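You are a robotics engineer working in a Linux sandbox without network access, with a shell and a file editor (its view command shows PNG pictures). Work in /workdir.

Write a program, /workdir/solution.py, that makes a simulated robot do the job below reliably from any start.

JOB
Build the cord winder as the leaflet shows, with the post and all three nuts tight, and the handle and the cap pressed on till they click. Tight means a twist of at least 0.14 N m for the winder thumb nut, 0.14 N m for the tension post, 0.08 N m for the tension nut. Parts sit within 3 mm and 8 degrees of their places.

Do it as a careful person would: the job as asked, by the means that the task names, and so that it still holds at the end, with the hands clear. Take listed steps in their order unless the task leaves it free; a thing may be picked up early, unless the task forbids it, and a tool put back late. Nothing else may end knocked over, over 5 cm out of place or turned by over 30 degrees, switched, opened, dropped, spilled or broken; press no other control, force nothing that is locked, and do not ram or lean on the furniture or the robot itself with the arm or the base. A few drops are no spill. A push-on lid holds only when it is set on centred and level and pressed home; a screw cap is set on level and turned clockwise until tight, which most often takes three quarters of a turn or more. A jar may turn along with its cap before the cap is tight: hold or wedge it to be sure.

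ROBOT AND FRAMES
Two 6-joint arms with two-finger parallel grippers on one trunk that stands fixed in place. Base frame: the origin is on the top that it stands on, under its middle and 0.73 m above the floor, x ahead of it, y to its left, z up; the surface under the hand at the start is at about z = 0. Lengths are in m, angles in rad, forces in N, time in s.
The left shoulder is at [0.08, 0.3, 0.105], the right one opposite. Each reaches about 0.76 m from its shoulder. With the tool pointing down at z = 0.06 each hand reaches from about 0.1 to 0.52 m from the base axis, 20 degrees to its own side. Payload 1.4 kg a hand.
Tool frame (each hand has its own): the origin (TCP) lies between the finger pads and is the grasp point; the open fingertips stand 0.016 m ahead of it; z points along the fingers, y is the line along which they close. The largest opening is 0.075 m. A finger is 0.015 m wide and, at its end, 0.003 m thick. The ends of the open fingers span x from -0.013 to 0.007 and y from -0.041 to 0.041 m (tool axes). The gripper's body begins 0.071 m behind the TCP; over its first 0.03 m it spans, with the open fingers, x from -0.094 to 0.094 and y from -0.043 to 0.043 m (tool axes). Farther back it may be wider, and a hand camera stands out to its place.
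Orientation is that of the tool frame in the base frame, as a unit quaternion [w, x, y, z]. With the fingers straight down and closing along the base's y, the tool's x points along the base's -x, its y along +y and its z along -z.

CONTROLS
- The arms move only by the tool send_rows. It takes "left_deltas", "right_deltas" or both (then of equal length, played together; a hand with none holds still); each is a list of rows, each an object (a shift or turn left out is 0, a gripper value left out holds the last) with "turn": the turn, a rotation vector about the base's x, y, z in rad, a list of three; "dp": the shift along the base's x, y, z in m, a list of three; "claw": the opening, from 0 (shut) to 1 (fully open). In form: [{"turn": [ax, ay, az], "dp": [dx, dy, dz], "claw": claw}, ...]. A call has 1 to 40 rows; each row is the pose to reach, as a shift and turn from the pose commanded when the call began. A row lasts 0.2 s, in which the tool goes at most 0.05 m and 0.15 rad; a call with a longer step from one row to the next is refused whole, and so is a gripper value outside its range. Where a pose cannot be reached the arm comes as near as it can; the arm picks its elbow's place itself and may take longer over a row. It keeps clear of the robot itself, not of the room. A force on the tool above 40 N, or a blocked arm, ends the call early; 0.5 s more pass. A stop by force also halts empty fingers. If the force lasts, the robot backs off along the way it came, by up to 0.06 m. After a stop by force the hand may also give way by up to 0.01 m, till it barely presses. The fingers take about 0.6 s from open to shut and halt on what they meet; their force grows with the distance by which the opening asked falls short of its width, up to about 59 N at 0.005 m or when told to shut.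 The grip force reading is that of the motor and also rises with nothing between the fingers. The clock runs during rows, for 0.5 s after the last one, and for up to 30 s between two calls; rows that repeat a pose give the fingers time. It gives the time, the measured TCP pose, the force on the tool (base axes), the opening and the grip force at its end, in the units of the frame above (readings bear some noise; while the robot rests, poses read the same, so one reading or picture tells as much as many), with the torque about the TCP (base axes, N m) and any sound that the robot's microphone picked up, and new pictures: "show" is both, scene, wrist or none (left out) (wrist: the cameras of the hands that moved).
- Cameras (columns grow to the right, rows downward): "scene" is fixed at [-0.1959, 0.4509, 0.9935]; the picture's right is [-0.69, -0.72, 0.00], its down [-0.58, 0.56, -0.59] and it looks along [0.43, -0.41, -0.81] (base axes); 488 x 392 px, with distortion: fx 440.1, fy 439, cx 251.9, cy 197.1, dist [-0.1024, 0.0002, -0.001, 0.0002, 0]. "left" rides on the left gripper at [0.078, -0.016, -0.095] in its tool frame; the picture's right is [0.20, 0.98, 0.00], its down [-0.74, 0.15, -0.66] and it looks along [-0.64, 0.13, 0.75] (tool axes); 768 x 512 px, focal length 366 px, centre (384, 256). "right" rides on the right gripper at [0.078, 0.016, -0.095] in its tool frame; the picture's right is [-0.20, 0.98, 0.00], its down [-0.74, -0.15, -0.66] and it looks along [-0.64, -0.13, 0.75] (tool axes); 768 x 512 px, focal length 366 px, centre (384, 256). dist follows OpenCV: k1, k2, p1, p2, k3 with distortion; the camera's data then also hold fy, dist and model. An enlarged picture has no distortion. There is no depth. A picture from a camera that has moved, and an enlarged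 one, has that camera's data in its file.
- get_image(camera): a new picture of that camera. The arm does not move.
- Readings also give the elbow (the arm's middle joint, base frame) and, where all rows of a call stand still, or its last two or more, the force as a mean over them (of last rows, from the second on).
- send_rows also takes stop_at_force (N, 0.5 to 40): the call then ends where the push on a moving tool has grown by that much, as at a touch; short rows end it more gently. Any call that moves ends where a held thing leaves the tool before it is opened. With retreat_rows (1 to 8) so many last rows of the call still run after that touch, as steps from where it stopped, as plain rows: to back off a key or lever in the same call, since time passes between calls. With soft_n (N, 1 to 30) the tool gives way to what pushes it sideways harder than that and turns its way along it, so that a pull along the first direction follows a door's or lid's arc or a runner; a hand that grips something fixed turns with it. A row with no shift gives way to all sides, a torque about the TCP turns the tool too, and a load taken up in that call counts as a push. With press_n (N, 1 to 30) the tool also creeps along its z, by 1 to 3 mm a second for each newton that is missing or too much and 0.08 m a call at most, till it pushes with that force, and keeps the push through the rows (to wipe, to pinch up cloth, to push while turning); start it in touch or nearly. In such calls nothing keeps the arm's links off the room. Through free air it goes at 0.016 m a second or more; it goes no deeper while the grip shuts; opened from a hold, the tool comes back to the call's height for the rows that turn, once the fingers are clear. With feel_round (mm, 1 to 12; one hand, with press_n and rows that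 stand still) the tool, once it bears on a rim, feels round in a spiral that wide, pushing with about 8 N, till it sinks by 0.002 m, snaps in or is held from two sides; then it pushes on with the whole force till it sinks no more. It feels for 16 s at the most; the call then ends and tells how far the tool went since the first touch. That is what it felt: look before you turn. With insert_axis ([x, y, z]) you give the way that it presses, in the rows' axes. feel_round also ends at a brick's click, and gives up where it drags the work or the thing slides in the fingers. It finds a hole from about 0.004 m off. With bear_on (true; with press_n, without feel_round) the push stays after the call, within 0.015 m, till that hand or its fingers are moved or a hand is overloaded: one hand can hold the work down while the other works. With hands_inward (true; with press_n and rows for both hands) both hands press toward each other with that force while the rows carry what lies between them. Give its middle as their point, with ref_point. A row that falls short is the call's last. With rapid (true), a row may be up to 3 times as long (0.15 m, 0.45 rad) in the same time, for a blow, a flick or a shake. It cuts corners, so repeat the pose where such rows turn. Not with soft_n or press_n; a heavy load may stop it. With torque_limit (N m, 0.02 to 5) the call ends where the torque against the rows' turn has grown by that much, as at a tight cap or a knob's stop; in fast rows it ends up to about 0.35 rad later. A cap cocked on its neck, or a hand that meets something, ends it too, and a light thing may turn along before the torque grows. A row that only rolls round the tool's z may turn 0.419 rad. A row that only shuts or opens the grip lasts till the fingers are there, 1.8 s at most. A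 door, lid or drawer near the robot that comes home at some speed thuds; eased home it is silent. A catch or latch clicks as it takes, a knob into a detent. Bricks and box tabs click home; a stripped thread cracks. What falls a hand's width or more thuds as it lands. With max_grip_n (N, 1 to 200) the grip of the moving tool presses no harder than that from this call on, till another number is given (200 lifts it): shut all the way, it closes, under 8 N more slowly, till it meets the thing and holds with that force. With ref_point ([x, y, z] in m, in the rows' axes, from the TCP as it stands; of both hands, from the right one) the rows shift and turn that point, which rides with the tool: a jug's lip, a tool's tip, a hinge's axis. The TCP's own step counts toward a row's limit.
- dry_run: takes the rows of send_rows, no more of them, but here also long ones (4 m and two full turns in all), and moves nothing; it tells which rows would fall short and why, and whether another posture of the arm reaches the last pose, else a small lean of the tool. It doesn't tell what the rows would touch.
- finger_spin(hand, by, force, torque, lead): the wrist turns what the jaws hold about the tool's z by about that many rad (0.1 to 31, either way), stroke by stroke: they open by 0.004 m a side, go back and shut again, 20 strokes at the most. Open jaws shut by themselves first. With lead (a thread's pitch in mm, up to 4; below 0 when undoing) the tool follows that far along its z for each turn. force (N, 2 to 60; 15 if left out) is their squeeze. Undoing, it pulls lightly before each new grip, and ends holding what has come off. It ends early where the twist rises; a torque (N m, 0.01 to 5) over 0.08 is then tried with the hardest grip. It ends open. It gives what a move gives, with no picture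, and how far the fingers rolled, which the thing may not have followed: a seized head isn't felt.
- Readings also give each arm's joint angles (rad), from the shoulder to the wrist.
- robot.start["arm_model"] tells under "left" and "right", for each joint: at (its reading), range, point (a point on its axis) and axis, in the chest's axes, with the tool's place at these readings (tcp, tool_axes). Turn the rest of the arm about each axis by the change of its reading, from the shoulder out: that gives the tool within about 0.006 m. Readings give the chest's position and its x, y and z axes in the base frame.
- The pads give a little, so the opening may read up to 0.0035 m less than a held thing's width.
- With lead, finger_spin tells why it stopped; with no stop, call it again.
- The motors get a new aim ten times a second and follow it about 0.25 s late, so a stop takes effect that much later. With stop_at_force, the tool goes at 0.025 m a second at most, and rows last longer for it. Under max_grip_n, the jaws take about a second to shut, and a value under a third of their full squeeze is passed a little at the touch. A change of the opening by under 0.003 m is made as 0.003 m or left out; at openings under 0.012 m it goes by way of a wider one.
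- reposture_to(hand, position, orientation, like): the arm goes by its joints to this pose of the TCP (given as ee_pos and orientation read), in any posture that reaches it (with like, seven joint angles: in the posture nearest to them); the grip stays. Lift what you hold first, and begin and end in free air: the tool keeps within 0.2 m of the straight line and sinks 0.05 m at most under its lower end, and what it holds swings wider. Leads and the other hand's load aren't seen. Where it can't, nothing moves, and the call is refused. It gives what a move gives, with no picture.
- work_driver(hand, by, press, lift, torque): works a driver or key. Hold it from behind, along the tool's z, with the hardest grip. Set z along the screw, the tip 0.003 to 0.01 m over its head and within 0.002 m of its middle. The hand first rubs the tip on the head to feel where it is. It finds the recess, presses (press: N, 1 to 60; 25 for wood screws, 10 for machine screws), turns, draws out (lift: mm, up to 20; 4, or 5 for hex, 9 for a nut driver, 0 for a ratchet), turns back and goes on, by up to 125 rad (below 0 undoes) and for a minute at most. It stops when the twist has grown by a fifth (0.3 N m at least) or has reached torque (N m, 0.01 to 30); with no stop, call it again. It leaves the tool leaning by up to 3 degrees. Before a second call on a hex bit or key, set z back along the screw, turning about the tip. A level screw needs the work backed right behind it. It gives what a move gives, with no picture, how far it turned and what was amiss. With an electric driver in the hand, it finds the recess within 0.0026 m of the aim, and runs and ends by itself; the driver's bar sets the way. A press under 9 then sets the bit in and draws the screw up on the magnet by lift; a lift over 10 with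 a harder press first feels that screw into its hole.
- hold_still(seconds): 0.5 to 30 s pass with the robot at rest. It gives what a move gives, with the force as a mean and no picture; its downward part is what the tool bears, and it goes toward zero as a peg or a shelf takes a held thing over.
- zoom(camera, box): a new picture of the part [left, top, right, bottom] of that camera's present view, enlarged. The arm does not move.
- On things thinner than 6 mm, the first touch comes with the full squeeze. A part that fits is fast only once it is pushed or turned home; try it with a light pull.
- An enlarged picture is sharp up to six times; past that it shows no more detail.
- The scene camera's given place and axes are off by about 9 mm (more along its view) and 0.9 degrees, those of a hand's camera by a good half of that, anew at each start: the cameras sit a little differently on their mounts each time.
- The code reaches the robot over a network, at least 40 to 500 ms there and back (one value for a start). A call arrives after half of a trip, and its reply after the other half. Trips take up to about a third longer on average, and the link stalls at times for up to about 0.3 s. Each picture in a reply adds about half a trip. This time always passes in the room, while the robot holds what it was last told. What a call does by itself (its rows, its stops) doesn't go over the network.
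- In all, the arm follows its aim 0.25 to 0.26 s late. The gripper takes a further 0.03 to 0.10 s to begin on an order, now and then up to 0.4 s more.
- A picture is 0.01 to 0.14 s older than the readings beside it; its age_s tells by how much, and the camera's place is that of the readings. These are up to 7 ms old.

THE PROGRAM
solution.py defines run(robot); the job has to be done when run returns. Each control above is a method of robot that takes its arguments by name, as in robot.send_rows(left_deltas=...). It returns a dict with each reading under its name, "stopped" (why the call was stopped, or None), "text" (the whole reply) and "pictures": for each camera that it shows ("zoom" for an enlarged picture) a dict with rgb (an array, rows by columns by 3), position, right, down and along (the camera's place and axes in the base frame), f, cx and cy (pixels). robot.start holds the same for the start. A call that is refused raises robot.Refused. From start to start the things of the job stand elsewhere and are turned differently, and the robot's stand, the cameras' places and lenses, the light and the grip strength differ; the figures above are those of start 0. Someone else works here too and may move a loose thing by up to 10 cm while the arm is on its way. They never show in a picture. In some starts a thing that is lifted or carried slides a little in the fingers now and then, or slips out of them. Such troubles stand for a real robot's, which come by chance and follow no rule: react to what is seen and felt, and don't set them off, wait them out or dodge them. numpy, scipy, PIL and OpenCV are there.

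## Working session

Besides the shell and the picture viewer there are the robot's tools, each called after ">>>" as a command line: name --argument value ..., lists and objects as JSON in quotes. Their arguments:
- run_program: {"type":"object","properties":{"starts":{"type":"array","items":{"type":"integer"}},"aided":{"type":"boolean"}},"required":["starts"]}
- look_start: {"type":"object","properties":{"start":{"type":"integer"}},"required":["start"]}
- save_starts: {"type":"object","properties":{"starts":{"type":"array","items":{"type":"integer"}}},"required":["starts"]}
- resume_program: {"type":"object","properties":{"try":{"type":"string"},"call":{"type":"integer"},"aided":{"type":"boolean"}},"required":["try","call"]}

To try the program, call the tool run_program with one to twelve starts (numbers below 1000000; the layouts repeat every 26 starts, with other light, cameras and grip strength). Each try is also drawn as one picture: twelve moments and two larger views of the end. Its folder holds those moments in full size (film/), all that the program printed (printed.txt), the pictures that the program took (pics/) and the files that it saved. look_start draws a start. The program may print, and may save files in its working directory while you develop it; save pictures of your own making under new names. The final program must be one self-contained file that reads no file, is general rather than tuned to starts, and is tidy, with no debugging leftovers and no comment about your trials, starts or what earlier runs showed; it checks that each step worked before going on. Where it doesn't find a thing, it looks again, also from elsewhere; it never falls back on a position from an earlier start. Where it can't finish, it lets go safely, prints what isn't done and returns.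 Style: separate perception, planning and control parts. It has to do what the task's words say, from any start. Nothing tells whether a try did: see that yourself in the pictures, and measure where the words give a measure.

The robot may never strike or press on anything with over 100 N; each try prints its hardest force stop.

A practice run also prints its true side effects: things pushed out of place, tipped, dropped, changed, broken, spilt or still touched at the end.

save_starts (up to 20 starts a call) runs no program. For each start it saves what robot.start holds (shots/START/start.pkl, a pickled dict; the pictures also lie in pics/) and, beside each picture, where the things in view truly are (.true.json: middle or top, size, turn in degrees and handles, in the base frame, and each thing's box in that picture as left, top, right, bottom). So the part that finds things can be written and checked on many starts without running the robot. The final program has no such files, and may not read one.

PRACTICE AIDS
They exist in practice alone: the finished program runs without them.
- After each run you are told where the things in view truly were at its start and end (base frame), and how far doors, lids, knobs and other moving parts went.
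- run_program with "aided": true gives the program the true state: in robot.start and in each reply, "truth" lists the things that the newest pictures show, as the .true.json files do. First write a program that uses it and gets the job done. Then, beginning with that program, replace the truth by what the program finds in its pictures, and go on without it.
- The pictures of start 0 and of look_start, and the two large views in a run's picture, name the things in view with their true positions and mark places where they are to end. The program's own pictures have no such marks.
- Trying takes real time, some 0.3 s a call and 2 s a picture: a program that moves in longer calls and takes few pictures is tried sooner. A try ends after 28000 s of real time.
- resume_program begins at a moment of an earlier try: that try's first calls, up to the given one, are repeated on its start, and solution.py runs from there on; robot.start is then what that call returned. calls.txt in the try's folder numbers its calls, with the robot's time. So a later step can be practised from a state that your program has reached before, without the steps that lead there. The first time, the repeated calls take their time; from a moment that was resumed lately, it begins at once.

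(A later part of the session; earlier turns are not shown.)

```bash
cd /workdir && cat src/e_calibration.py src/i_rig.py
```

```text
# ======================================================================================
# Perception: where the hands truly are
# ======================================================================================

class TrueArm:
    """The true hand and camera of one arm for given readings.

    Its errors: six joint offsets, six amounts of play, four of sag, a step of the base and a step of the hand."""

    PLAY = np.array([3.3, 1.2, 1.2, 1.2, 1.2, 1.2]) * 1e-3
    SPREAD = np.r_[[1.8 * DEG] * 6, [1.2e-3] * 6, [0.5 * DEG] * 4,
                   [3 * MM] * 3, [0.7 * DEG] * 3, [2.5 * MM] * 3, [0.8 * DEG] * 3]

    def __init__(self, side, start):
        self.side, self.kinematics = side, Kinematics(side, start)
        read_hand = self.kinematics.forward(self.kinematics.from_reply(start))
        self.mount = self.read_mount = inv(read_hand) @ Picture(start["pictures"][side]).read_pose
        self.set_errors(np.zeros(len(self.SPREAD)))

    def set_errors(self, errors):
        self.errors = errors
        self.offsets, self.play, self.sag = errors[:6], self.PLAY + errors[6:12], errors[12:16]
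        self.base = shifted(turned(np.eye(4), errors[19:22], self.kinematics.origin), errors[16:19])
        self.tool = nudged(np.eye(4), errors[22:])

    @staticmethod
    def loads(q):
        """Rough shares of the arm's weight on the shoulder, elbow, pitch and swing joints."""
        fore = q[..., 1] + q[..., 2]
        return np.stack([np.sin(q[..., 1]) + np.cos(fore) - 1, np.cos(fore) - 1,
                         np.sin(fore + q[..., 3]), np.sin(q[..., 4])], -1)

    def bend(self, q, lag=0.0):
        """True less read joint angles; lag tells, from -1 to 1, at which end of its play each joint is."""
        bend = np.zeros(q.shape) + self.offsets + self.play * lag
        bend[..., 1:5] += self.sag * self.loads(q)
        return bend

    def links(self, q, lag=0.0):
        return self.base @ self.kinematics.links(q + self.bend(q, lag))

    def hand(self, q, lag=0.0):
        return self.links(q, lag)[..., 5, :, :] @ self.kinematics.TOOL @ self.tool

    def camera(self, q, lag=0.0):
        return self.hand(q, lag) @ self.mount

    def solve(self, T):
        """The readings at which the hand truly has the poses T."""
        q = self.kinematics.inverse(inv(self.base) @ T @ inv(self.tool))
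        return q - self.bend(q - self.offsets)

    def sensitivity(self, q, lag, point):
        """The step of a point that rides with the hand for a change of each error; the first six are the joints'."""
        joints = self.kinematics.jacobian(q + self.bend(q, lag), apply(inv(self.base), point))
        joints = np.kron(np.eye(2), self.base[:3, :3]) @ joints
        hand = self.hand(q, lag)
        return np.hstack([joints, joints * lag, joints[:, 1:5] * self.loads(q), carry(point - self.kinematics.origin),
                          carry(point - hand[:3, 3]) @ np.kron(np.eye(2), hand[:3, :3])])


class Calibration:
    """Both arms' errors and the places of two landmarks, the plate and the board, from sightings of these."""

    JOINT_NOISE, STEP_NOISE, BOARD_DRIFT = 1.2e-3, spread_of(0.25 * MM, 1e-3), np.diag([0.2 * MM, 0.2 * MM, 1e-3]) ** 2

    def __init__(self, start):
        self.arms = {side: TrueArm(side, start) for side in ("right", "left")}
        count = len(TrueArm.SPREAD)
        self.slots = {PLATE: slice(0, 3), BOARD: slice(3, 6), "right": slice(6, 6 + count), "left": slice(6 + count, None)}
        self.covariance = np.diag(np.r_[1.0, 1.0, 1.0, 15 * MM, 15 * MM, 3 * DEG, TrueArm.SPREAD, TrueArm.SPREAD] ** 2)
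        self.state, self.firmness = np.zeros(len(self.covariance)), np.linalg.inv(self.covariance)
        self.mean, self.marks, self.sightings, self.anchored = self.state.copy(), set(), [], False

    def place(self, mark):
        """The pose of a landmark, or None if it has not been seen."""
        x, y, yaw = self.state[self.slots[mark]]
        return upright(x, y, 0, yaw) if mark in self.marks else None

    @property
    def plate(self):
        return self.place(PLATE)

    def guess(self, mark, T):
        """Begin with a rough pose of a landmark."""
        self.mean[self.slots[mark]] = self.state[self.slots[mark]] = *T[:2, 3], azimuth(T[:3, 0])
        self.marks.add(mark)

    def add(self, view, fit, mark):
        """Take in a sighting of a landmark."""
        if mark not in self.marks:
            self.guess(mark, view.camera @ fit.pose)
        self.sightings.append((view.side, view.q, view.lag, fit, mark))
        for _ in range(2):
            self.improve()
        if self.anchored:
            self.anchor()

    def anchor(self):
        """Fix the plate's place, so that the world's frame stays as it is, and sum up the sightings so far."""
        self.covariance[self.slots[BOARD], self.slots[BOARD]] += self.BOARD_DRIFT
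        self.firmness = np.linalg.inv(self.covariance)
        self.firmness[:3, :3] += np.eye(3) * (not self.anchored) * 1e10
        self.covariance, self.mean = np.linalg.inv(self.firmness), self.state.copy()
        self.sightings, self.anchored = [], True

    def improve(self):
        normal, pull = self.firmness.copy(), self.firmness @ (self.mean - self.state)
        for side, q, lag, fit, mark in self.sightings:
            camera = self.arms[side].camera(q, lag)
            seen = camera @ fit.pose
            J, noise = self.linearised(side, q, lag, seen[:3, 3], mark)
            information = in_axes(camera[:3, :3], fit.information)
            weight = np.linalg.solve(np.eye(6) + information @ noise, information)
            miss = difference(seen, self.place(mark))
            leeway = np.linalg.solve(np.eye(6) + weight @ J @ self.covariance @ J.T, weight)
            weight = weight / (1 + miss @ leeway @ miss / 30)
            normal += J.T @ weight @ J
            pull -= J.T @ weight @ miss
        self.covariance = np.linalg.inv(normal)
        self.state = self.state + self.covariance @ pull
        for side, arm in self.arms.items():
            arm.set_errors(self.state[self.slots[side]])

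    def linearised(self, side, q, lag, point, mark):
        """How a point seen by a hand moves against a landmark with the state, and what no state explains."""
        J = np.zeros((6, len(self.state)))
        J[:, self.slots[side]] = sensitivity = self.arms[side].sensitivity(q, lag, point)
        J[:, self.slots[mark]] = -carry(point - self.place(mark)[:3, 3])[:, [0, 1, 5]]
        return J, sensitivity[:, :6] @ sensitivity[:, :6].T * self.JOINT_NOISE ** 2 + self.STEP_NOISE

    def gain(self, side, q, mark):
        """How much a sighting of a landmark at these readings would tell."""
        J, noise = self.linearised(side, q, 0.0, self.place(mark)[:3, 3], mark)
        return np.linalg.slogdet(np.eye(6) + np.linalg.solve(noise + spread_of(0.5 * MM, 0.2 * DEG), J @ self.covariance @ J.T))[1]

    def doubt(self, view, point, mark=PLATE):
        """The covariance, in the camera's axes, of the pose in which a thing at a point on a landmark will be seen."""
        J, noise = self.linearised(view.side, view.q, view.lag, point, mark)
        return in_axes(view.camera[:3, :3].T, J @ self.covariance @ J.T + noise)


class View:
    """A wide picture from a hand, with the readings at which it was taken."""

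    def __init__(self, true_arm, q, lag, gap, picture):
        self.arm, self.side, self.q, self.lag, self.gap, self.picture = true_arm, true_arm.side, q, lag, gap, picture
        self.fingers, self.palm = hand_meshes(round(gap, 4), self.side)

    @property
    def camera(self):
        return self.arm.camera(self.q, self.lag)

    @property
    def hand_parts(self):
        """The meshes of the hand with their poses in the camera's axes."""
        return [(mesh, inv(self.arm.mount)) for mesh in (self.fingers, self.palm)]

    def hand_mask(self, picture, border):
        mask = np.zeros((picture.height, picture.width), np.uint8)
        for mesh, T in self.hand_parts:
            picture.paint(mask, mesh, T)
        return cv2.dilate(mask, np.ones((2 * border + 1,) * 2)) > 0

    def from_above(self, image, grid, z=0.0):
        """An image of this view's size, laid on the level z; zero where it does not reach."""
        camera = inv(self.camera)
        K = np.array([[self.picture.f, 0, self.picture.centre[0]], [0, self.picture.f, self.picture.centre[1]], [0, 0, 1]])
        H = K @ np.c_[camera[:3, 1] * grid.pitch, camera[:3, 0] * grid.pitch, apply(camera, [*grid.corner, z])]
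        laid = cv2.warpPerspective(image, H, grid.shape[::-1], flags=cv2.INTER_LINEAR | cv2.WARP_INVERSE_MAP)
        laid[grid.x * camera[2, 0] + grid.y * camera[2, 1] + z * camera[2, 2] + camera[2, 3] < 0.05] = 0
        return laid

    def pixels(self, points):
        return self.picture.project(apply(inv(self.camera), points))

    def on_level(self, pixels, z):
        camera = self.camera
        rays = self.picture.rays(pixels) @ camera[:3, :3].T
        return camera[:3, 3] + rays * (z - camera[2, 3]) / np.minimum(rays[..., 2:], -1e-3)


def fit_mount(views):
    """Where a camera sits on its hand, from the fingers' edges in several of its views."""
    prior, spread = inv(views[0].arm.read_mount), spread_of([4 * MM, 4 * MM, 9 * MM], 0.5 * DEG)
    hinge = carry(prior[:3, 3])
    spread = hinge @ spread @ hinge.T

    def refit(view, T, reaches):
        return fit_edges(view.picture, view.fingers, T, prior, spread, [(view.palm, T)], reaches)

    shifts = lattice(*(np.arange(-span, span + 0.1, pitch) * MM for span, pitch in ((12, 1), (12, 1), (27, 2))))
    guesses = []
    for view in views:
        edges = Edges(view.picture, view.fingers, prior, [(view.palm, prior)], 120)
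        maps = [cv2.blur(cv2.dilate(m, np.ones((3, 3))), (5, 5)) for m in view.picture.edge_maps()]
        score = sum(sample(maps[k], view.picture.project(point + shifts))
                    for point, k in zip(apply(prior, edges.points), direction_bins(edges.drawn(prior)[1])))
        guesses += [refit(view, shifted(prior, shifts[i]), (8, 6, 4, 2.5)).pose for i in np.argsort(-score)[[0, 4]]]
    best = max(guesses, key=lambda T: sum(refit(view, T, (2,)).support for view in views))
    fits = [refit(view, best, (5, 3, 2, 2)) for view in views]
    information = sum(fit.information for fit in fits) + np.linalg.inv(spread)
    pull = sum((fit.information + np.linalg.inv(spread) / len(fits)) @ difference(fit.pose, best) for fit in fits)
    return inv(nudged(best, np.linalg.solve(information, pull))), np.mean([fit.support for fit in fits])


# ======================================================================================
# Control: getting about and looking
# ======================================================================================

class Rig:
    """Both arms in the room. One of them works at a time, while the other is parked."""

    NARROW = 15 * MM
    # Joint angles of the right arm, mirrored for the left one.
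    PARKED = np.array([0, -0.45, 0.4, -0.1, 0, 0])
    FIRST_VIEWS = np.array([[0.3, -0.2, -0.1, -0.1, 0.6, -1.9], [0.75, -0.55, 0.45, -0.1, 0, 0],
                            [1.05, -0.4, 0.2, -0.15, -0.6, 1.9], [0.55, -0.35, 0.1, -0.15, -0.8, 1.9]])

    def __init__(self, robot):
        self.calibration = Calibration(robot.start)
        self.arms = {side: Arm(robot, model) for side, model in self.calibration.arms.items()}
        self.room = Room([Thing(POLE, np.eye(4))] + [Thing(SHOULDER, upright(*arm.kinematics.origin[:2])) for arm in self.arms.values()])
        self.postures = {side: random_postures(arm.model) for side, arm in self.arms.items()}
        self.working, self.hold, self.troubled, self.last_view = None, None, False, {}

    @staticmethod
    def sided(arm, q):
        return q * (1 if arm.side == "right" else np.array([-1, 1, 1, 1, -1, -1]))

    def other(self, arm):
        return self.arms["left" if arm.side == "right" else "right"]

    def room_of(self, arm):
        """The room with the other arm parked in it."""
        return Room([*self.room.things, Thing(FOLDED_ARM, upright(*self.other(arm).kinematics.origin[:2]))])

    def body(self, arm, gap=0.0, load=None, without=()):
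        return Body(arm.model, self.room_of(arm).without(*without), max(gap, arm.gap), load)

    def use(self, arm):
        if self.working not in (None, arm):
            self.park(self.working)
        self.working = arm

    def park(self, arm):
        """Fold an arm up; if it is adrift, the robot makes the last of that move by itself."""
        self.travel(arm, self.sided(arm, self.PARKED + [0.2 * arm.adrift, 0, 0, -0.1 * arm.adrift, 0, 0]))
        if arm.adrift:
            arm.reposture(self.PARKED)
        self.working = None

    def travel(self, arm, q, gap=None, load=None, without=()):
        """Go to joint angles by a free route, setting the fingers to a gap on the way."""
        route = self.body(arm, gap or 0.0, load, without).route(arm.q, q)
        if route is None:
            raise Trouble(f"there is no free way for the {arm.side} arm")
        arm.move(route, claw=gap)

    def look(self, arm):
        self.last_view[arm.side] = view = arm.view()
        DEV.view(self, view)  #DEV
        return view

    def listen(self):
        for arm in self.arms.values():
            arm.heard = ""

    def clicked(self):
        """Whether something has clicked since the robot began to listen."""
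        return any(word in arm.heard for arm in self.arms.values() for word in ("snap", "click"))

    def first_views(self, arm, yaw):
        """Look over the middle of the table from near the shoulder, turned by a yaw."""
        views = []
        self.use(arm)
        for q, gap in zip(self.sided(arm, self.FIRST_VIEWS + [yaw, 0, 0, 0, 0, 0]), (30 * MM, self.NARROW, FULL_OPENING, self.NARROW)):
            route = first_reachable(self.body(arm, gap), arm.q, q[None])
            if route:
                arm.move(route, claw=gap)
                views.append(self.look(arm))
        return views

    def get_bearings(self):
        """Find the plate, the leaflet, the board and the arms' errors. Gives the leaflet's stand and the views taken."""
        views, stand = [], None
        for arm in self.arms.values():
            own = []
            for yaw in (0, 0.3, -0.3, 0.6):
                own += self.first_views(arm, yaw)
                arm.model.mount, support = fit_mount(own[-4:]) if own else (arm.model.mount, 0.0)
                waiting = own if support > 0.35 else []
                for _ in range(2):
                    waiting = [view for view in waiting if not sight_mark(self.calibration, view, PLATE)]
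                if stand is None and own:
                    stand = find_leaflet(views + own)
                    if stand is not None:
                        self.put_leaflet(stand)
                        self.room.put(TALL_THINGS, stand)
                        self.room.put(LOW_THINGS, np.eye(4))
                if support > 0.35 and stand is not None and self.calibration.plate is not None:
                    break
            else:
                raise Trouble(f"the {arm.side} camera does not show its fingers, the plate and the leaflet")
            self.room.put(PLATE, self.calibration.plate)
            views += own + self.calibrate(arm, PLATE, 6)
        self.calibration.anchor()
        stand = next(T for T in (find_leaflet(views[::2]), stand) if T is not None)
        self.put_leaflet(stand)
        self.room.put(PLATE, self.calibration.plate)
        self.room.put(TALL_THINGS)
        return stand, views

    def put_leaflet(self, stand):
        self.room.put(LEAFLET, stand @ LEAFLET_FACE)
        self.room.put(BEHIND_LEAFLET, stand)

    def calibrate(self, arm, mark, count):
        """Look at the plate or the board from the postures that tell most about the arm."""
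        postures, views = self.postures[arm.side], []
        low, high = mark.vertices.min(0), mark.vertices.max(0)
        outline = apply(self.calibration.place(mark), lattice(*np.linspace(0.93 * low[:2], 0.93 * high[:2], 4).T, [BOARD_TOP * MM]))
        quality = sharpness(self.last_view[arm.side], postures, outline)
        worth = np.sqrt(np.minimum(quality, 1.3).mean(1)) * ((quality > 0).mean(1) > 0.7)
        choice = np.argsort(-worth * np.random.default_rng(2).uniform(0.7, 1, len(worth)))[:min(300, (worth > 0).sum())]
        self.use(arm)
        choice = choice[self.body(arm).clearance(postures[choice]) > Body.MARGIN + 4 * MM][:80]
        for _ in range(min(count, len(choice))):
            choice = np.array(sorted(choice, key=lambda i: -worth[i] * self.calibration.gain(arm.side, postures[i], mark)))
            route = first_reachable(self.body(arm), arm.q, postures[choice])
            if route is None:
                break
            arm.move(route)
            choice = choice[np.abs(postures[choice] - route[-1]).max(1) > 0.01]
            views.append(self.look(arm))
            self.sight_marks(views[-1])
        return views

    def look_at(self, point, radius, avoid=(), axis=None):
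        """Bring a camera near a point, looking from none of the directions to avoid. Gives its arm and the view."""
        def remoteness(arm):
            distance = np.linalg.norm((arm.kinematics.origin - point)[:2])
            return max(distance, 0.45) - 0.01 * (arm is self.working) + 0.001 * distance

        for arm in sorted(self.arms.values(), key=remoteness):
            body = self.body(arm, self.NARROW)
            route = first_reachable(body, arm.q, viewing_postures(body, arm.q, point, radius, avoid, axis))
            if route:
                self.use(arm)
                arm.move(route, claw=self.NARROW)
                return arm, self.look(arm)
        raise OutOfSight("no camera can be brought near enough")

    def sight_marks(self, view):
        """Improve the calibration with what a view shows of the plate and the board."""
        for mark in (PLATE, BOARD)[:len(self.calibration.marks)]:
            sight_mark(self.calibration, view, mark, [thing for thing in self.room.things if thing.kind])
            self.room.put(mark, self.calibration.place(mark))

    def height_doubt(self, view, point):
        """How far off the view may be in the height of a point."""
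        up = view.camera[2, :3]
        return 1.5 * np.sqrt(up @ self.calibration.doubt(view, point)[:3, :3] @ up) + 0.5 * MM

    def misplacement(self, view, load=()):
        """The motion that takes things on the plate from where they are to where this view shows them."""
        plate, back = self.calibration.plate, inv(view.camera)
        near = [thing for thing in (*self.room.things, *load) if thing.kind and np.linalg.norm(thing.middle - plate[:3, 3]) < 0.22]
        fit = fit_in_view(view, PLATE, plate, 9 * self.calibration.doubt(view, plate[:3, 3]), (7, 5, 3, 2, 2),
                          others=[(thing.mesh, back @ thing.pose) for thing in near], count=1000)
        if fit.support < 0.4:
            return np.eye(4)
        self.calibration.add(view, fit, PLATE)
        return view.camera @ fit.pose @ inv(plate)
```

```bash
cd /workdir && cat src/i_survey.py src/f_scanning.py
```

```text
class Survey:
    """Keeps the things in the room in step with what the cameras show, and searches for missing parts."""

    POINTS = lattice(np.arange(-0.15, 0.85, 0.03), np.arange(-0.9, 0.8, 0.03), [5 * MM])

    def __init__(self, rig, stand, views):
        self.rig, self.room, self.stand = rig, rig.room, stand
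        self.bare = self.tabletop = np.zeros(SEARCH_GRID.shape, bool)
        self.mounted, self.riddles, self.last_known, self.just_gone = set(), [], {}, set()
        for view in views:
            self.chart(Scan(view))
        self.seek_board(views)

    def loose(self, kind=None):
        """The parts that are not on the plate's spindles, or those of one kind."""
        return [thing for thing in self.room.things if thing.kind and kind in (None, thing.kind) and thing not in self.mounted]

    def missing(self):
        known = [thing.kind for thing in self.room.things]
        return {kind for kind in KIT if known.count(kind) < KIT.count(kind)}

    def forget(self, part):
        self.last_known[part.kind] = part.middle
        self.just_gone.add(part.kind)
        self.mounted.discard(part)
        if part in self.room.things:
            self.room.things.remove(part)

    def lost_near(self, kind, point):
        """Whether a part of a kind is missing that was last known to be over a point."""
        return kind in self.missing() and kind in self.last_known and np.linalg.norm((self.last_known[kind] - point)[:2]) < 15 * MM

    def seek_board(self, views):
        place = None if self.room.of_shape(BOARD) else find_board(views)
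        if place is not None:
            self.room.put(BOARD, place)

    def chart(self, scan):
        """Note where the table is bare, and from that how far it reaches and where the cones stand."""
        near = SEARCH_GRID.distance_to(scan.view.camera[:3, 3]) < 1.6 * scan.view.camera[2, 3]
        self.bare = self.bare | grown(scan.view.from_above(scan.table.astype(np.float32), SEARCH_GRID) > 0.9, -1) & near
        if grown(self.bare, -2).any():
            self.tabletop = tabletop_of(self.bare)
            self.room.put(CONE, *possible_cones(self.stand, grown(self.bare, 1), self.tabletop))

    def notice(self, arm, view):
        """Forget the parts that a view shows to be gone, and find those that are missing. Gives the scan."""
        scan = Scan(view)
        self.chart(scan)
        self.seek_board([view])
        for part in self.loose():
            if scan.lacks(part, self.rig.room_of(arm).without(part).things):
                DEV.say('  gone', part.kind.name, part.middle * 1e3)  #DEV
                self.forget(part)
        if self.missing():
            scan.compare(self.rig.room_of(arm).things, self.tabletop)
        blobs = blobs_of(scan.strange)
        while blobs and self.missing():
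            blob = blobs.pop(0) & scan.strange
            part = self.identify(arm, scan, blob)
            if part:
                self.room.things.append(part)
                scan.explain(part)
                blobs[:0] = blobs_of(grown(grown(blob & scan.strange, -2), 2))
        return scan

    def identify(self, arm, scan, blob):
        """The part that a patch of a view shows, or None; a patch that may be a missing part is kept as a riddle."""
        view, leads = scan.view, scan.leads(blob)
        wanted = {kind: point for kind, point in leads.items() if kind in self.missing() and self.may_hold_part(point[None])[0]}
        if not wanted:
            return None
        point = np.mean(list(leads.values()), axis=0)
        direction = unit(view.camera[:3, 3] - point)
        if scan.distance(point) < 0.5 and direction[2] > 0.45:
            radius = max(np.linalg.norm(at - point) + 1.3 * kind.mesh.size for kind, at in leads.items()) + 10 * MM
            picture = arm.enlarged(view, point, radius)
            whole = not (grown(blob, 3) & scan.hand).any() and view.picture.contains(view.pixels(point), 30)
            for guesses, choice in [(resting_guesses, leads), (leaning_guesses, wanted)][:1 + whole]:
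                for part in likely_parts(view, picture, choice, self.room.things, guesses):
                    DEV.found(scan, part, guesses, self.is_new(part))  #DEV
                    if scan.bears_out(part) and self.is_new(part):
                        return part
        DEV.say('  riddle', point * 1e3, [k.name.split()[-1] for k in wanted], int(blob.sum() / (scan.scale(point) * MM) ** 2))  #DEV
        self.riddles.append((point, set(wanted), direction))
        return None

    def is_new(self, part):
        """Whether a part is neither known already nor stuck in something else."""
        others = Room(thing for thing in self.room.things if thing.kind or thing.mesh in (POLE, SHOULDER))
        stuck = np.mean(others.gaps(apply(part.pose, part.kind.skin[:, :3]), 0.0, MM) < -1.5 * MM) > 0.3
        return not stuck and all(np.linalg.norm(other.middle - part.middle) > 0.9 * part.mesh.size for other in self.loose(part.kind))

    def may_hold_part(self, points):
        """Which of the points lie on the open table and within reach."""
        reach = np.min([np.linalg.norm(points - arm.kinematics.origin, axis=1) for arm in self.rig.arms.values()], 0)
        tall = Room(self.room.of_shape(SHOULDER, POLE, LEAFLET, BEHIND_LEAFLET))
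        return (reach < 0.8) & (tall.gaps(points, 0.0, MM) > 0) & grown(self.tabletop, 20)[SEARCH_GRID.index(points)]

    def outlooks(self, arm):
        """High postures over the table, and how well each of them shows each of the survey's points."""
        q = self.rig.postures[arm.side][:3000]
        hands = arm.model.hand(q)[:, :3, 3]
        q = q[self.tabletop[SEARCH_GRID.index(hands)] & (hands[:, 2] > 0.11)]
        shown = [np.clip(sharpness(self.rig.last_view[arm.side], batch, self.POINTS) * 4 - 2.7, 0, 1).astype(np.float16)
                 for batch in np.array_split(q, 30)]
        return q, np.vstack(shown)

    def interest(self, near):
        """How likely a missing part is at each of the survey's points."""
        cells = SEARCH_GRID.index(self.POINTS)
        likely = np.where(self.tabletop[cells], np.where(grown(self.bare, -1)[cells], 0.15, 1.0), 0.3)
        if near is not None:
            likely = 0.01 * likely + 2 * np.exp(-(np.linalg.norm((self.POINTS - near)[:, :2], axis=1) / 0.11) ** 2)
        return self.may_hold_part(self.POINTS) * likely

    def look_about(self, outlooks, interest):
        """Take the view that shows most of what is of interest, and lose interest in what it showed."""
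        gains = {arm: shown.astype(np.float32) @ interest * (1.3 if arm is self.rig.working else 1) for arm, (_, shown) in outlooks.items()}
        for arm in sorted(gains, key=lambda arm: -gains[arm].max(initial=0)):
            q, shown = outlooks[arm]
            route = first_reachable(self.rig.body(arm, Rig.NARROW), arm.q, q[np.argsort(-gains[arm])[:400]])
            if route:
                self.rig.use(arm)
                arm.move(route, claw=Rig.NARROW)
                scan = self.notice(arm, self.rig.look(arm))
                plain = scan.view.from_above(np.float32(~scan.hidden(self.rig.room_of(arm).things)), SEARCH_GRID)
                interest *= 1 - shown[np.abs(q - route[-1]).sum(1).argmin()] * (0.3 + 0.6 * plain[SEARCH_GRID.index(self.POINTS)])
                return

    def solve_riddle(self, kinds, visited):
        """Look closely at the patch that was most often taken for one of the kinds. Tells whether there was one."""
        def beside(point, riddles):
            return [riddle for riddle in riddles if np.linalg.norm((riddle[0] - point)[:2]) < 25 * MM]

        riddles = [riddle for riddle in self.riddles if riddle[1] & kinds and len(beside(riddle[0], visited)) < 2
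                   and not any(part.kind in riddle[1] and np.linalg.norm(part.middle - riddle[0]) < part.mesh.size for part in self.loose())]
        if not riddles:
            return False
        point = max(riddles, key=lambda riddle: min(len(beside(riddle[0], riddles)), 4) - 5 * len(beside(riddle[0], visited)))[0]
        self.riddles = [riddle for riddle in self.riddles if np.linalg.norm((riddle[0] - point)[:2]) >= 25 * MM]
        avoid = [direction for _, _, direction in beside(point, visited)]
        try:
            arm, view = self.rig.look_at(point, 45 * MM, avoid)
        except OutOfSight:
            return False
        visited.append((point, kinds, unit(view.camera[:3, 3] - point)))
        self.notice(arm, view)
        return True

    def search(self, kinds, near=None, views=30):
        """Look about till none of the kinds is missing, beginning near a point if one is given."""
        outlooks = {arm: self.outlooks(arm) for arm in self.rig.arms.values()}
        interest, visited = self.interest(near), []
        for count in range(views):
            wanted = set(kinds) & self.missing()
            if not wanted:
                break
            DEV.say(' search', count, [k.name.split()[-1] for k in wanted], 'interest %.1f' % interest.sum())  #DEV
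            if count < (6 if near is None else 0) or count % 3 == 2 or not self.solve_riddle(wanted, visited):
                self.look_about(outlooks, interest)

    def track_down(self):
        """Search near where they were for the parts that have lately gone."""
        while self.just_gone:
            kind = self.just_gone.pop()
            if kind in self.missing():
                self.search([kind], self.last_known[kind], 9)

    def inspect(self, part):
        """Look closely at a loose part to learn just how it lies. Tells whether it is there."""
        kind, poll, avoid = part.kind, Poll(part.kind), []
        for _ in range(4):
            lying = kind.blind and abs(part.pose[2, 2]) < 0.5
            try:
                arm, view = self.rig.look_at(part.middle, part.mesh.size, avoid, part.pose[:3, 2] if lying else None)
            except OutOfSight:
                break
            avoid.append(unit(view.camera[:3, 3] - part.middle))
            self.notice(arm, view)
            if part not in self.room.things:
                return False
            picture, others = arm.enlarged(view, part.middle, part.mesh.size + 16 * MM), self.room.without(part).things
            fits = search_part(view, picture, kind, part.middle, 16 * MM, others)
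            if not fits or fits[0].support < 0.45 or at_rest(view, kind, view.camera @ fits[0].pose, others) is None:
                fits += search_part(view, picture, kind, part.middle, 12 * MM, others, leaning_guesses)
            fits = sorted((fit for fit in fits if fit.visible > 0.5), key=lambda fit: -fit.evidence)
            unsure = fits and kind.blind and abs(bore_contrast(picture, kind, fits[0].pose)[1]) < 0.3
            poll.add(view, fits, 0.1 if unsure else 1.0)
            DEV.inspected(view, part, fits, poll)  #DEV
            if poll.votes:
                part.pose, lead = poll.result()
                if lead > 0.12:
                    return True
        if sum(weight for _, weight in poll.votes) < 0.15:
            self.forget(part)
        return part in self.room.things


# ======================================================================================
# Perception: what lies on the table
# ======================================================================================

def grown(mask, pixels):
    """A mask widened by some pixels, or narrowed if they are fewer than none."""
    disc = cv2.getStructuringElement(cv2.MORPH_ELLIPSE, (2 * abs(int(pixels)) + 1,) * 2)
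    return (cv2.dilate if pixels > 0 else cv2.erode)(mask.astype(np.uint8), disc) > 0


def tones_against_table(view):
    """A view's tones less those of the table; the grey fingers tell what the table looks like in this light."""
    tones = view.picture.tones()
    fingers = grown(view.picture.paint(np.zeros(tones.shape[:2], np.uint8), *view.hand_parts[0]), -4)
    table, samples = np.median(tones[fingers], axis=0) + np.float32([0.74, 0.12, 0.28]), tones[::6, ::6].reshape(-1, 3)
    for reach in (0.1, 0.06):
        near = samples[np.linalg.norm((samples - table) * [0.2, 1, 1], axis=1) < reach]
        table = np.median(near, axis=0) if len(near) > 200 else table
    return tones - table


def even_ground(tones, region, tone, leeway):
    """Where in a region the tones are those of a ground that changes only slowly about a tone."""
    def near(reference, reach):
        away = tones - reference
        return region & (np.hypot(away[..., 1], away[..., 2]) < reach * leeway) & (away[..., 0] > -0.7) & (away[..., 0] < 0.6)

    weights = near(tone, 1.4).astype(np.float32)[..., None]
    sums = cv2.blur(np.concatenate([tones * weights, weights], -1), (81, 81))
    return near((sums[..., :3] + 0.02 * tone) / (sums[..., 3:] + 0.02), 1.0)


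@functools.lru_cache(2)
def face_and_features(mesh):
    """The top face of the plate or the board, and what stands on it."""
    slab, *features = mesh.solids
    return Mesh(np.concatenate([slab[2:] - [0, 0, 0.1], slab[2:]])[[1, 0, 2, 3]]), Mesh(*features, *[LETTERING] * (mesh is PLATE))


class Scan:
    """A wide view, taken apart into bare ground, known things and what is strange."""

    def __init__(self, view):
        self.view, self.tones = view, tones_against_table(view)
        self.hand = view.hand_mask(view.picture, 7)
        slopes = sum(cv2.Sobel(self.tones, cv2.CV_32F, *order, scale=1 / 8) ** 2 for order in ((1, 0), (0, 1))).sum(-1)
        self.sharp = slopes > 0.035 ** 2 + 12 * np.median(slopes[::4, ::4])
        self.table = grown(grown(even_ground(self.tones, ~self.hand, np.zeros(3, np.float32), 0.07) & ~self.sharp, -3), 3)
        self.known = self.strange = np.zeros_like(self.hand)
        self.colours = {}

    def outline(self, mesh, T):
        return self.view.picture.paint(np.zeros(self.hand.shape, np.uint8), mesh, inv(self.view.camera) @ T) > 0

    def coloured(self, kind):
        """Where the picture has the colour of a kind of part."""
        if kind.tone.tobytes() not in self.colours:
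            hues, hue = self.tones[..., 1:], kind.tone[1:]
            away = hues - np.clip(hues @ hue / (hue @ hue), 1, 1.3)[..., None] * hue
            alike = np.hypot(away[..., 0], away[..., 1]) < 0.09 + 0.3 * np.linalg.norm(hue)
            self.colours[kind.tone.tobytes()] = alike & (np.abs(self.tones[..., 0] - kind.tone[0]) < 0.6) & ~self.table
        return self.colours[kind.tone.tobytes()]

    def scale(self, point):
        """Pixels to a metre at a point."""
        return self.view.picture.f / max(apply(inv(self.view.camera), point)[2], 0.05)

    def bare_on(self, fixture):
        """Where the plate or the board shows as it is, with nothing on it."""
        margin = 2 + 2.5 * MM * self.scale(fixture.middle)
        face, features = (self.outline(mesh, fixture.pose) for mesh in face_and_features(fixture.mesh))
        inside = grown(face, -margin) & ~grown(features, margin) & ~self.hand
        rest = grown(self.outline(fixture.mesh, fixture.pose), margin) & ~inside
        if inside.sum() < 200:
            return rest
        tone = np.median(self.tones[inside], axis=0)
        hues, hue = self.tones[..., 1:], tone[1:]
        away = hues - np.clip(hues @ hue / (hue @ hue), 0, 1)[..., None] * hue
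        return even_ground(self.tones, inside, tone, 0.1) & ~self.sharp | rest & (np.hypot(away[..., 0], away[..., 1]) < 0.13)

    def hidden(self, things):
        """What the hand, its arm and the tall fixtures hide."""
        mask = self.outline(UPPER_ARM, self.view.arm.links(self.view.q)[1])
        for thing in things:
            if thing.mesh in (SHOULDER, POLE, LEAFLET, CONE, FOLDED_ARM):
                mask |= self.outline(thing.mesh, thing.pose)
        return grown(mask, 6) | self.hand

    def explain(self, part):
        """Strike a part off what is strange."""
        self.known = self.known | grown(self.outline(part.mesh, part.pose), 3 + 3.5 * MM * self.scale(part.middle))
        self.strange = self.strange & ~self.known

    def compare(self, things, tabletop):
        """Mark as strange what none of the things explains; tabletop holds the search grid's cells on the table."""
        for thing in things:
            if thing.kind:
                self.explain(thing)
            elif thing.mesh in (PLATE, BOARD):
                self.known = self.known | self.bare_on(thing)
        ground = self.view.on_level(np.indices(self.hand.shape[::-1]).T, 5 * MM)
        strange = tabletop[SEARCH_GRID.index(ground)] & ~self.table & ~self.hidden(things) & ~self.known
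        self.strange = grown(grown(grown(strange, 2), -4), 2)

    def plain(self, part, things):
        """Where a part is not hidden by the hand or by another thing."""
        covers = [self.outline(mesh, self.view.camera @ T) for mesh, T in hiding(self.view, things, part.middle, part.mesh.size)
                  if mesh not in (PLATE, BOARD) and np.linalg.norm(apply(T, mesh.centre)) < self.distance(part.middle) + 20 * MM]
        return ~self.hand & ~np.any(covers, axis=0)

    def distance(self, point):
        return np.linalg.norm(point - self.view.camera[:3, 3])

    def lacks(self, part, things):
        """Whether the place of a part is in plain view and has nothing of its colour."""
        if self.distance(part.middle) > 0.5 or not self.view.picture.contains(self.view.pixels(part.middle), 25):
            return False
        place = grown(self.outline(part.mesh, part.pose), 6 * MM * self.scale(part.middle))
        plain = place & self.plain(part, things) & ~self.hidden(things)
        return plain.sum() > 0.8 * place.sum() and (plain & self.coloured(part.kind)).sum() < 0.03 * place.sum()

    def has_colour(self, part, things):
        """Whether what can be seen of a fitted part has its colour."""
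        inside = self.outline(part.mesh, part.pose) & self.plain(part, [thing for thing in things if thing.middle[2] > part.middle[2]])
        DEV.say('  colour', inside.sum(), self.coloured(part.kind)[inside].mean() if inside.any() else 0)  #DEV
        return inside.any() and self.coloured(part.kind)[inside].mean() > 0.25

    def leads(self, blob):
        """The kinds of part that a patch of the picture may show, each with the point at which to look for it."""
        found = {}
        for kind in dict.fromkeys(KIT):
            piece = (blob & self.coloured(kind)).astype(np.float32)
            left, top, width, height = cv2.boundingRect(piece.astype(np.uint8))
            scale = self.scale(self.view.on_level([left + width / 2, top + height / 2], 10 * MM))
            if piece.sum() > (0.12 * kind.mesh.size ** 2 + 10e-6) * scale ** 2 and max(width, height) < 0.17 * scale:
                pixel = cv2.minMaxLoc(cv2.stackBlur(piece, (2 * int(1.3 * kind.mesh.size * scale) + 1,) * 2))[3]
                found[kind] = self.view.on_level(pixel, 5 * MM + kind.mesh.centre[2] / 2)
        return found

    def bears_out(self, part):
        """Whether a fitted part fills a strange patch of its own colour that ends at its outline."""
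        inside, scale = self.outline(part.mesh, part.pose) & ~self.hand, self.scale(part.middle)
        around = grown(inside, 4 + 5 * MM * scale) & ~grown(inside, 2 + 1.5 * MM * scale)
        coloured = self.coloured(part.kind)
        if not inside.any():
            return False
        DEV.share = np.array([coloured[inside].mean(), self.strange[inside].mean(), (coloured & ~self.known)[around].mean()])  #DEV
        filled = coloured[inside].mean() > 0.4 and self.strange[inside].mean() > (0.3 if part.kind in (HANDLE, CORE) else 0.55)
        return filled and (coloured & ~self.known)[around].mean() < 0.3


def blobs_of(mask):
    """The connected patches of a mask, the largest first."""
    count, labels, stats, _ = cv2.connectedComponentsWithStats(mask.astype(np.uint8))
    return [labels == i for i in sorted(range(1, count), key=lambda i: -stats[i, cv2.CC_STAT_AREA])[:30]]


def tabletop_of(bare):
    """The cells of the search grid that lie on the table, from those that were seen bare."""
    patches = blobs_of(grown(grown(bare, -2), 2))
    cells = np.argwhere(np.any([patch for patch in patches if patch.sum() > 0.2 * patches[0].sum()], axis=0))
    hull = cv2.convexHull(cells[:, ::-1].astype(np.int32))
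    return grown(cv2.fillConvexPoly(np.zeros(bare.shape, np.uint8), hull, 1), -2)


def possible_cones(stand, bare, tabletop):
    """The foremost places beside the leaflet at which cones of cord may stand, as the table was not seen bare there."""
    covered = (ndimage.distance_transform_edt(~bare) * SEARCH_GRID.pitch > 41 * MM) & grown(tabletop, 30)
    cones = []
    for x in np.r_[-625:-264:30, 265:720:20]:
        points = apply(stand, lattice([x], np.arange(-15, 110, 5), [0]) * MM)
        cones += [upright(*point[:2]) for point in points[covered[SEARCH_GRID.index(points)]][:1]]
    return cones


def likely_parts(view, picture, leads, things, guesses):
    """Of the kinds that the leads name, those that fit an enlarged picture, the one that explains most of it first."""
    fits = [(fit, kind) for kind, point in leads.items()
            for fit in search_part(view, picture, kind, point, 9 * MM + 0.4 * kind.mesh.size, things, guesses)[:1]]
    fits = sorted((item for item in fits if item[0].support > 0.35 and item[0].visible > 0.7), key=lambda item: -item[0].evidence)
    DEV.fits = {kind: fit for fit, kind in fits}  #DEV
    return [Thing(kind.mesh, view.camera @ fit.pose, kind) for fit, kind in fits]


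class Poll:
    """How a part lies, as several views tell it."""

    def __init__(self, kind):
        self.kind, self.votes = kind, []

    def alike(self, a, b):
        agreement = a[:3, 2] @ b[:3, 2]
        return (abs(agreement) if self.kind.reversible else agreement) > 0.95 and (self.kind is not CRANK or a[:3, 0] @ b[:3, 0] > 0.95)

    def add(self, view, fits, weight):
        fresh = []
        for fit in fits:
            T = view.camera @ fit.pose
            if fit.support > 0.33 and not any(self.alike(T, other) for other, _ in fresh):
                fresh.append((T, weight * (fit.support - 0.27) * max(fit.evidence, 0) / max(fits[0].evidence, 1e-9)))
        self.votes += fresh

    def result(self):
        """The likeliest pose, and by how much it leads."""
        totals = [sum(weight for other, weight in self.votes if self.alike(T, other)) + 1e-3 * own for T, own in self.votes]
        best = self.votes[int(np.argmax(totals))][0]
        rivals = [total for (T, _), total in zip(self.votes, totals) if not self.alike(T, best)]
        return best @ self.kind.flip if self.kind.reversible and best[2, 2] < 0 else best, max(totals) - max(rivals, default=0.0)
```

```bash
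cd /workdir && cat src/j_skills.py
```

```text
# ======================================================================================
# Control: taking, leaving and fitting parts
# ======================================================================================

class Hold:
    """A part in a hand."""

    def __init__(self, rig, arm, part, grasp):
        self.rig, self.arm, self.part, self.kind, self.grasp = rig, arm, part, part.kind, grasp
        self.origin, rig.hold = part.pose, self
        rig.room.things.remove(part)

    @classmethod
    def take(cls, rig, part, taking):
        """Grip a loose part and lift it."""
        arm = cls.reach_for(rig, part, taking)
        hold = cls.close(rig, arm, part, taking.grasp)
        arm.withdraw(Taking.LIFT, Taking.DRAW)
        return hold

    @classmethod
    def shove(cls, rig, part, taking, way):
        """Slide a loose part along a way with the shut fingers."""
        arm = cls.reach_for(rig, part, taking)
        arm.glide(shifted(part.pose @ taking.grasp.hand, 1.1 * way), 4 * MM)
        part.pose = shifted(part.pose, way)
        arm.glide(shifted(arm.hand, 4 * MM * (EZ - unit(way))))
        arm.withdraw(Taking.LIFT, Taking.DRAW)

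    @classmethod
    def reach_for(cls, rig, part, taking):
        """Go over a loose part, look at it once more and come down, feeling for the ground if it is near. Gives the arm."""
        arm, grasp, others = rig.arms[taking.arm.side], taking.grasp, rig.room.without(part).things
        below = room_below(part, grasp, taking.gap, ground_of(part, others))
        view = cls.hover(rig, arm, part, taking)
        rig.sight_marks(view)
        picture = arm.enlarged(view, part.middle, part.mesh.size + 14 * MM)
        fit = refit_part(view, picture, part, 13 * MM, others, rig.height_doubt(view, part.middle))
        DEV.note('refit', view, part=part, fit=fit)  #DEV
        if fit.support < 0.3:
            raise Trouble(f"the {part.kind.name} is not where it was")
        part.pose = view.camera @ fit.pose
        cls.come_down(arm, part, grasp)
        sunk = arm.touch_down(part.pose @ grasp.hand, Grasp.PAD, below, 9 * MM) if below < 4.5 * MM else None
        DEV.say('  touch below %.1f' % (below * 1e3), sunk and sunk * 1e3, arm.force)  #DEV
        if sunk is not None:
            if sunk < below - 7 * MM:
                raise Trouble(f"the fingers met something over the {part.kind.name}")
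            part.pose = along_sight(view, part.pose, part.middle, below - sunk)
            arm.glide(shifted(part.pose @ grasp.hand, -min(below, 0.7 * MM) * EZ))
        return arm

    @staticmethod
    def hover(rig, arm, part, taking):
        rig.use(arm)
        rig.travel(arm, arm.model.solve(backed_off(part.pose @ taking.grasp.hand, Taking.LIFT, Taking.DRAW)), taking.gap)
        return rig.look(arm)

    @staticmethod
    def come_down(arm, part, grasp):
        goal = part.pose @ grasp.hand
        arm.glide(backed_off(goal, Taking.LIFT + 2 * MM), 10 * MM)
        arm.trim(Grasp.PAD, apply(goal, Grasp.PAD), 1.5 * MM, 2)
        arm.glide(goal, 7 * MM)
        if (apply(arm.hand, Grasp.PAD) - apply(goal, Grasp.PAD))[2] > 7 * MM:
            raise Trouble(f"the fingers met something over the {part.kind.name}")

    @classmethod
    def close(cls, rig, arm, part, grasp):
        miss = arm.settle(part.pose @ grasp.hand, Grasp.PAD)
        arm.grip(part.kind.squeeze)
        DEV.say('  closed gap %.1f of %.1f' % (arm.gap * 1e3, grasp.width * 1e3), miss * 1e3, arm.force)  #DEV
        if not -4.5 * MM < arm.gap - grasp.width < 2.5 * MM:
            raise Trouble(f"the fingers did not close on the {part.kind.name}")
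        return cls(rig, arm, part, grasp.closed(inv(part.pose) @ arm.hand))

    @property
    def pose(self):
        return self.arm.hand @ inv(self.grasp.hand)

    @property
    def foot(self):
        """The middle of the part's lower end, in the hand's frame."""
        return apply(inv(self.grasp.hand), self.kind.height * EZ * (self.pose[2, 2] < 0))

    def is_held(self):
        return self.arm.gap > max(self.grasp.width - 9 * MM, 0.25 * self.grasp.width)

    def look(self):
        """Find how the part sits between the fingers. Gives the view."""
        if not self.is_held():
            raise Trouble(f"the {self.kind.name} has slipped out")
        view = self.rig.look(self.arm)
        picture = self.arm.enlarged(view, apply(self.pose, self.part.mesh.centre), self.part.mesh.size + 6 * MM)
        fit = fit_load(view, picture, self.kind, self.grasp.hand)
        DEV.say('  load sup %.2f' % fit.support, difference(self.arm.model.mount @ fit.pose, inv(self.grasp.hand)) * DEV.U6)  #DEV
        DEV.note('load', view, part=self.part, fit=fit, hand=self.grasp.hand)  #DEV
        if fit.support > 0.25:
            self.grasp = Grasp(self.kind, inv(self.arm.model.mount @ fit.pose), self.grasp.width)
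        return view

    def carry_over(self, goal):
        """Carry the part to the lift above the best pose of a goal. Gives that pose."""
        cost, T = goal.best(self.arm.model, self.rig.room_of(self.arm), self.grasp)
        if cost == np.inf:
            cost, T = goal.best(self.arm.model, self.rig.room_of(self.arm), self.grasp, -3 * MM)
        if cost == np.inf:
            raise Trouble(f"the {self.kind.name} cannot be left as it is held")
        self.rig.travel(self.arm, self.arm.model.solve(shifted(T, goal.lift * EZ) @ self.grasp.hand), load=self.grasp.load)
        return T

    def glide(self, T, pace=15 * MM):
        self.arm.glide(T @ self.grasp.hand, pace)

    def release(self):
        self.arm.relax()
        self.arm.set_gap(min(self.grasp.width + Grasp.ROOM_TO_LEAVE + MM, FULL_OPENING))

    def let_go(self, lift, T=None):
        """Leave the part, which then is at the pose T if that is known better than the hand tells."""
        self.part.pose = self.pose if T is None else T
        self.release()
        self.rig.hold = None
        self.rig.room.things.append(self.part)
        self.arm.withdraw(lift)

    def set_down(self, goal):
        T = self.carry_over(goal)
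        self.look()
        self.glide(shifted(T, 6 * MM * EZ))
        self.arm.touch_down(T @ self.grasp.hand, self.foot, -MM, 7 * MM)
        self.let_go(goal.lift, self.kind.grounded(self.pose, self.kind.bottom(T)))

    def gauge(self, view, T):
        """Correct how deep the part is thought to sit in the hand, by standing it where its pose is known to be T."""
        self.glide(shifted(T, 7 * MM * EZ), 8 * MM)
        sunk = self.arm.touch_down(T @ self.grasp.hand, self.foot, 0.0, 6 * MM)
        DEV.say('  gauge', sunk and sunk * 1e3)  #DEV
        if sunk is not None and abs(sunk) < 6 * MM:
            sight = apply(self.pose, self.part.mesh.centre) - apply(self.arm.hand, view.arm.mount[:3, 3])
            self.grasp.hand = inv(shifted(self.pose, sight * sunk / min(sight[2], -0.05))) @ self.arm.hand
        self.glide(shifted(T, 4 * MM * EZ))

    def has_tipped(self):
        """Whether a new look shows that the part has turned between the fingers."""
        before = self.grasp.hand[2, :3]
        self.look()
        return angle_between(before, self.grasp.hand[2, :3]) > 9 * DEG

    def height_over(self, T):
        """How high the part's foot is over where it would be in the pose T."""
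        return (apply(self.arm.hand, self.foot) - apply(T @ self.grasp.hand, self.foot))[2]

    def poise(self, T):
        """Bring the part down to a pose in free air, its foot truly over its place. Gives how far the arm droops."""
        droop = 0.0
        if not -1.2 * MM < self.height_over(T) < 3 * MM:
            self.glide(shifted(T, 3 * MM * EZ), 8 * MM)
            droop = np.clip(3 * MM - self.height_over(T), -MM, 6 * MM)
            self.glide(shifted(T, droop * EZ), 3 * MM)
        self.arm.trim(self.foot, apply(T @ self.grasp.hand, self.foot), 0.5 * MM, 4)
        return droop

    def can_be_at(self, T):
        """Whether the hand can hold the part in a pose, with room to spare for the joints."""
        body = self.rig.body(self.arm)
        q = self.arm.model.solve(np.array([shifted(T, rise * EZ) for rise in (0, 6 * MM)]) @ self.grasp.hand)
        return body.reaches(q).all() and body.clearance(q).min() > -MM

    def line_up(self, T, wanted, period):
        """Turn the part at the pose T till it points in a wanted direction, give or take whole periods."""
        least = wrap((wanted - azimuth(T[:3, 0])) * 2 * np.pi / period) * period / (2 * np.pi)
        goal = next((each for each in spun(T, np.array([least, least - np.sign(least) * period])) if self.can_be_at(each)), T)
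        for each in (T, goal):
            self.glide(shifted(each, 4 * MM * EZ), 8 * MM)
        self.poise(goal)

    def lead_through(self, seat, gate, tooth=0.0):
        """Lower the part past a height over its seat at which it may catch. Gives the seat as turned, or None."""
        random = np.random.default_rng(round(self.arm.reply["clock"]))
        for attempt in range(10 if tooth else 6):
            aim = turned(seat, tooth * ((attempt + 1) // 2) * (-1) ** attempt * EZ)
            if attempt > 1 and not tooth:
                aim = shifted(aim, heading(random.uniform(0, 2 * np.pi)) * 0.35 * MM * attempt)
            if attempt and tooth and not self.can_be_at(shifted(aim, gate * EZ)):
                continue
            droop = self.poise(shifted(aim, (gate + 2.5 * MM) * EZ))
            e0 = apply(self.arm.hand, self.foot) - apply(aim @ self.grasp.hand, self.foot)  #DEV
            self.glide(shifted(aim, (gate + min(droop, 2 * MM) - 7 * MM) * EZ), 2.5 * MM)
            DEV.gate(self, gate, attempt, e0, apply(self.arm.hand, self.foot) - apply(aim @ self.grasp.hand, self.foot), droop)  #DEV
            if self.height_over(aim) < gate - 2.8 * MM:
                return aim
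            if self.kind.tips and self.has_tipped():
                break
        return None

    def press_home(self):
        """Press down ever harder till the part clicks. Tells whether it did."""
        arm = self.arm
        arm.grip(200)
        for force in (8, 15, 22, 28, 34, 40, 45):
            if self.rig.clicked() or arm.force[2] > 32:
                break
            arm.exert(self.pose[:3, 3], -force * EZ)
            DEV.say('  press', force, arm.force, self.pose[2, 3] * 1e3, arm.heard)  #DEV
        return self.rig.clicked()


class Screwing:
    """Turns a part that sits on its thread home, stroke by stroke, and tightens it."""

    def __init__(self, hold, seat, twist):
        self.hold, self.arm, self.axis, self.twist = hold, hold.arm, seat[:3, 3], twist
        self.body = hold.rig.body(hold.arm, hold.grasp.width + Grasp.ROOM_TO_LEAVE + MM)
        self.squeeze = 80 * twist + 4

    def arc_of(self, hand):
        return arc_nearest(screwing_arcs(self.body, hand, self.axis, MM))

    def run(self):
        """Tells whether the part has become tight."""
        arm, kind = self.arm, self.hold.kind
        self.start_thread()
        hand = turned(arm.hand, swing_between(arm.hand[:3, 2], -EZ))
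        hand[:3, 3] = self.axis + (kind.waists[0, 1] + 2 * MM + FINGER_TIP[0, 2]) * EZ
        arc = self.arc_of(hand)
        if arc is None:
            raise Trouble(f"there is no room to turn the {kind.name}")
        self.hold.release()
        at, turned_by = np.clip(0, *arc), 0.0
        arm.glide(turned(hand, at * EZ))
        DEV.say('  arc', np.array(arc) / DEG)  #DEV
        while turned_by < 16 * 2 * np.pi:
            arm.circle(hand, self.axis, at, arc[1])
            arm.grip(self.squeeze)
            if not self.hold.is_held():
                raise Trouble(f"the {kind.name} is not on its thread")
            stiff = self.stroke(hand, arc[1], arc[0])
            turned_by += arc[1] - arc[0]
            self.hold.release()
            at = self.angle_of(hand, arc[0])
            if stiff or turned_by > 7 * 2 * np.pi:
                start = min(arc[0] + 100 * DEG, arc[1])
                arm.circle(hand, self.axis, at, start)
                if self.tighten(hand, start, arc[0]):
                    return True
                self.hold.release()
                at = self.angle_of(hand, start)
        return False

    def angle_of(self, hand, near):
        """By how much the hand is turned from a pose."""
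        return near + wrap(azimuth(self.arm.hand[:3, 0]) - azimuth(hand[:3, 0]) - near)

    def start_thread(self):
        """Press lightly while turning the part back and then forward, without letting go of it."""
        hand = shifted(self.arm.hand, (self.axis - self.hold.pose[:3, 3]) * [1, 1, 0])
        arc = self.arc_of(hand)
        if arc and arc[0] <= 0 <= arc[1]:
            self.arm.grip(self.squeeze)
            self.stroke(hand, 0, arc[1], 2.5)
            self.stroke(hand, arc[1], arc[0], 2.5)

    def stroke(self, hand, start, end, force=1.5):
        """Turn with a light grip, in which a seated part slips. Tells whether the part resisted."""
        try:
            self.arm.circle(hand, self.axis, start, end, force)
        except Trouble:
            DEV.say('  stroke stopped', self.arm.reply['stopped'])  #DEV
            if np.linalg.norm(self.arm.force) > 20:
                raise
            return True
        DEV.stroke(self, hand, end)  #DEV
        return self.arm.twist > 0.07 + 0.35 * self.twist

    def tighten(self, hand, start, end):
        """Turn by small steps with the hardest grip. Tells whether the twist rose well over what makes the part tight."""
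        arm, enough, twists = self.arm, 0.11 + 1.8 * self.twist, [0.0]
        arm.grip(200)
        for angle in np.arange(start - 4 * DEG, end, -4 * DEG):
            arm.follow(arm.model.solve(turned(hand, angle * EZ)[None]))
            twists.append(arm.twist)
            DEV.twisted(self, hand, angle)  #DEV
            if twists[-1] > enough or len(twists) > 8 and max(twists) < 0.14:
                break
        return max(twists) > 0.85 * enough
```

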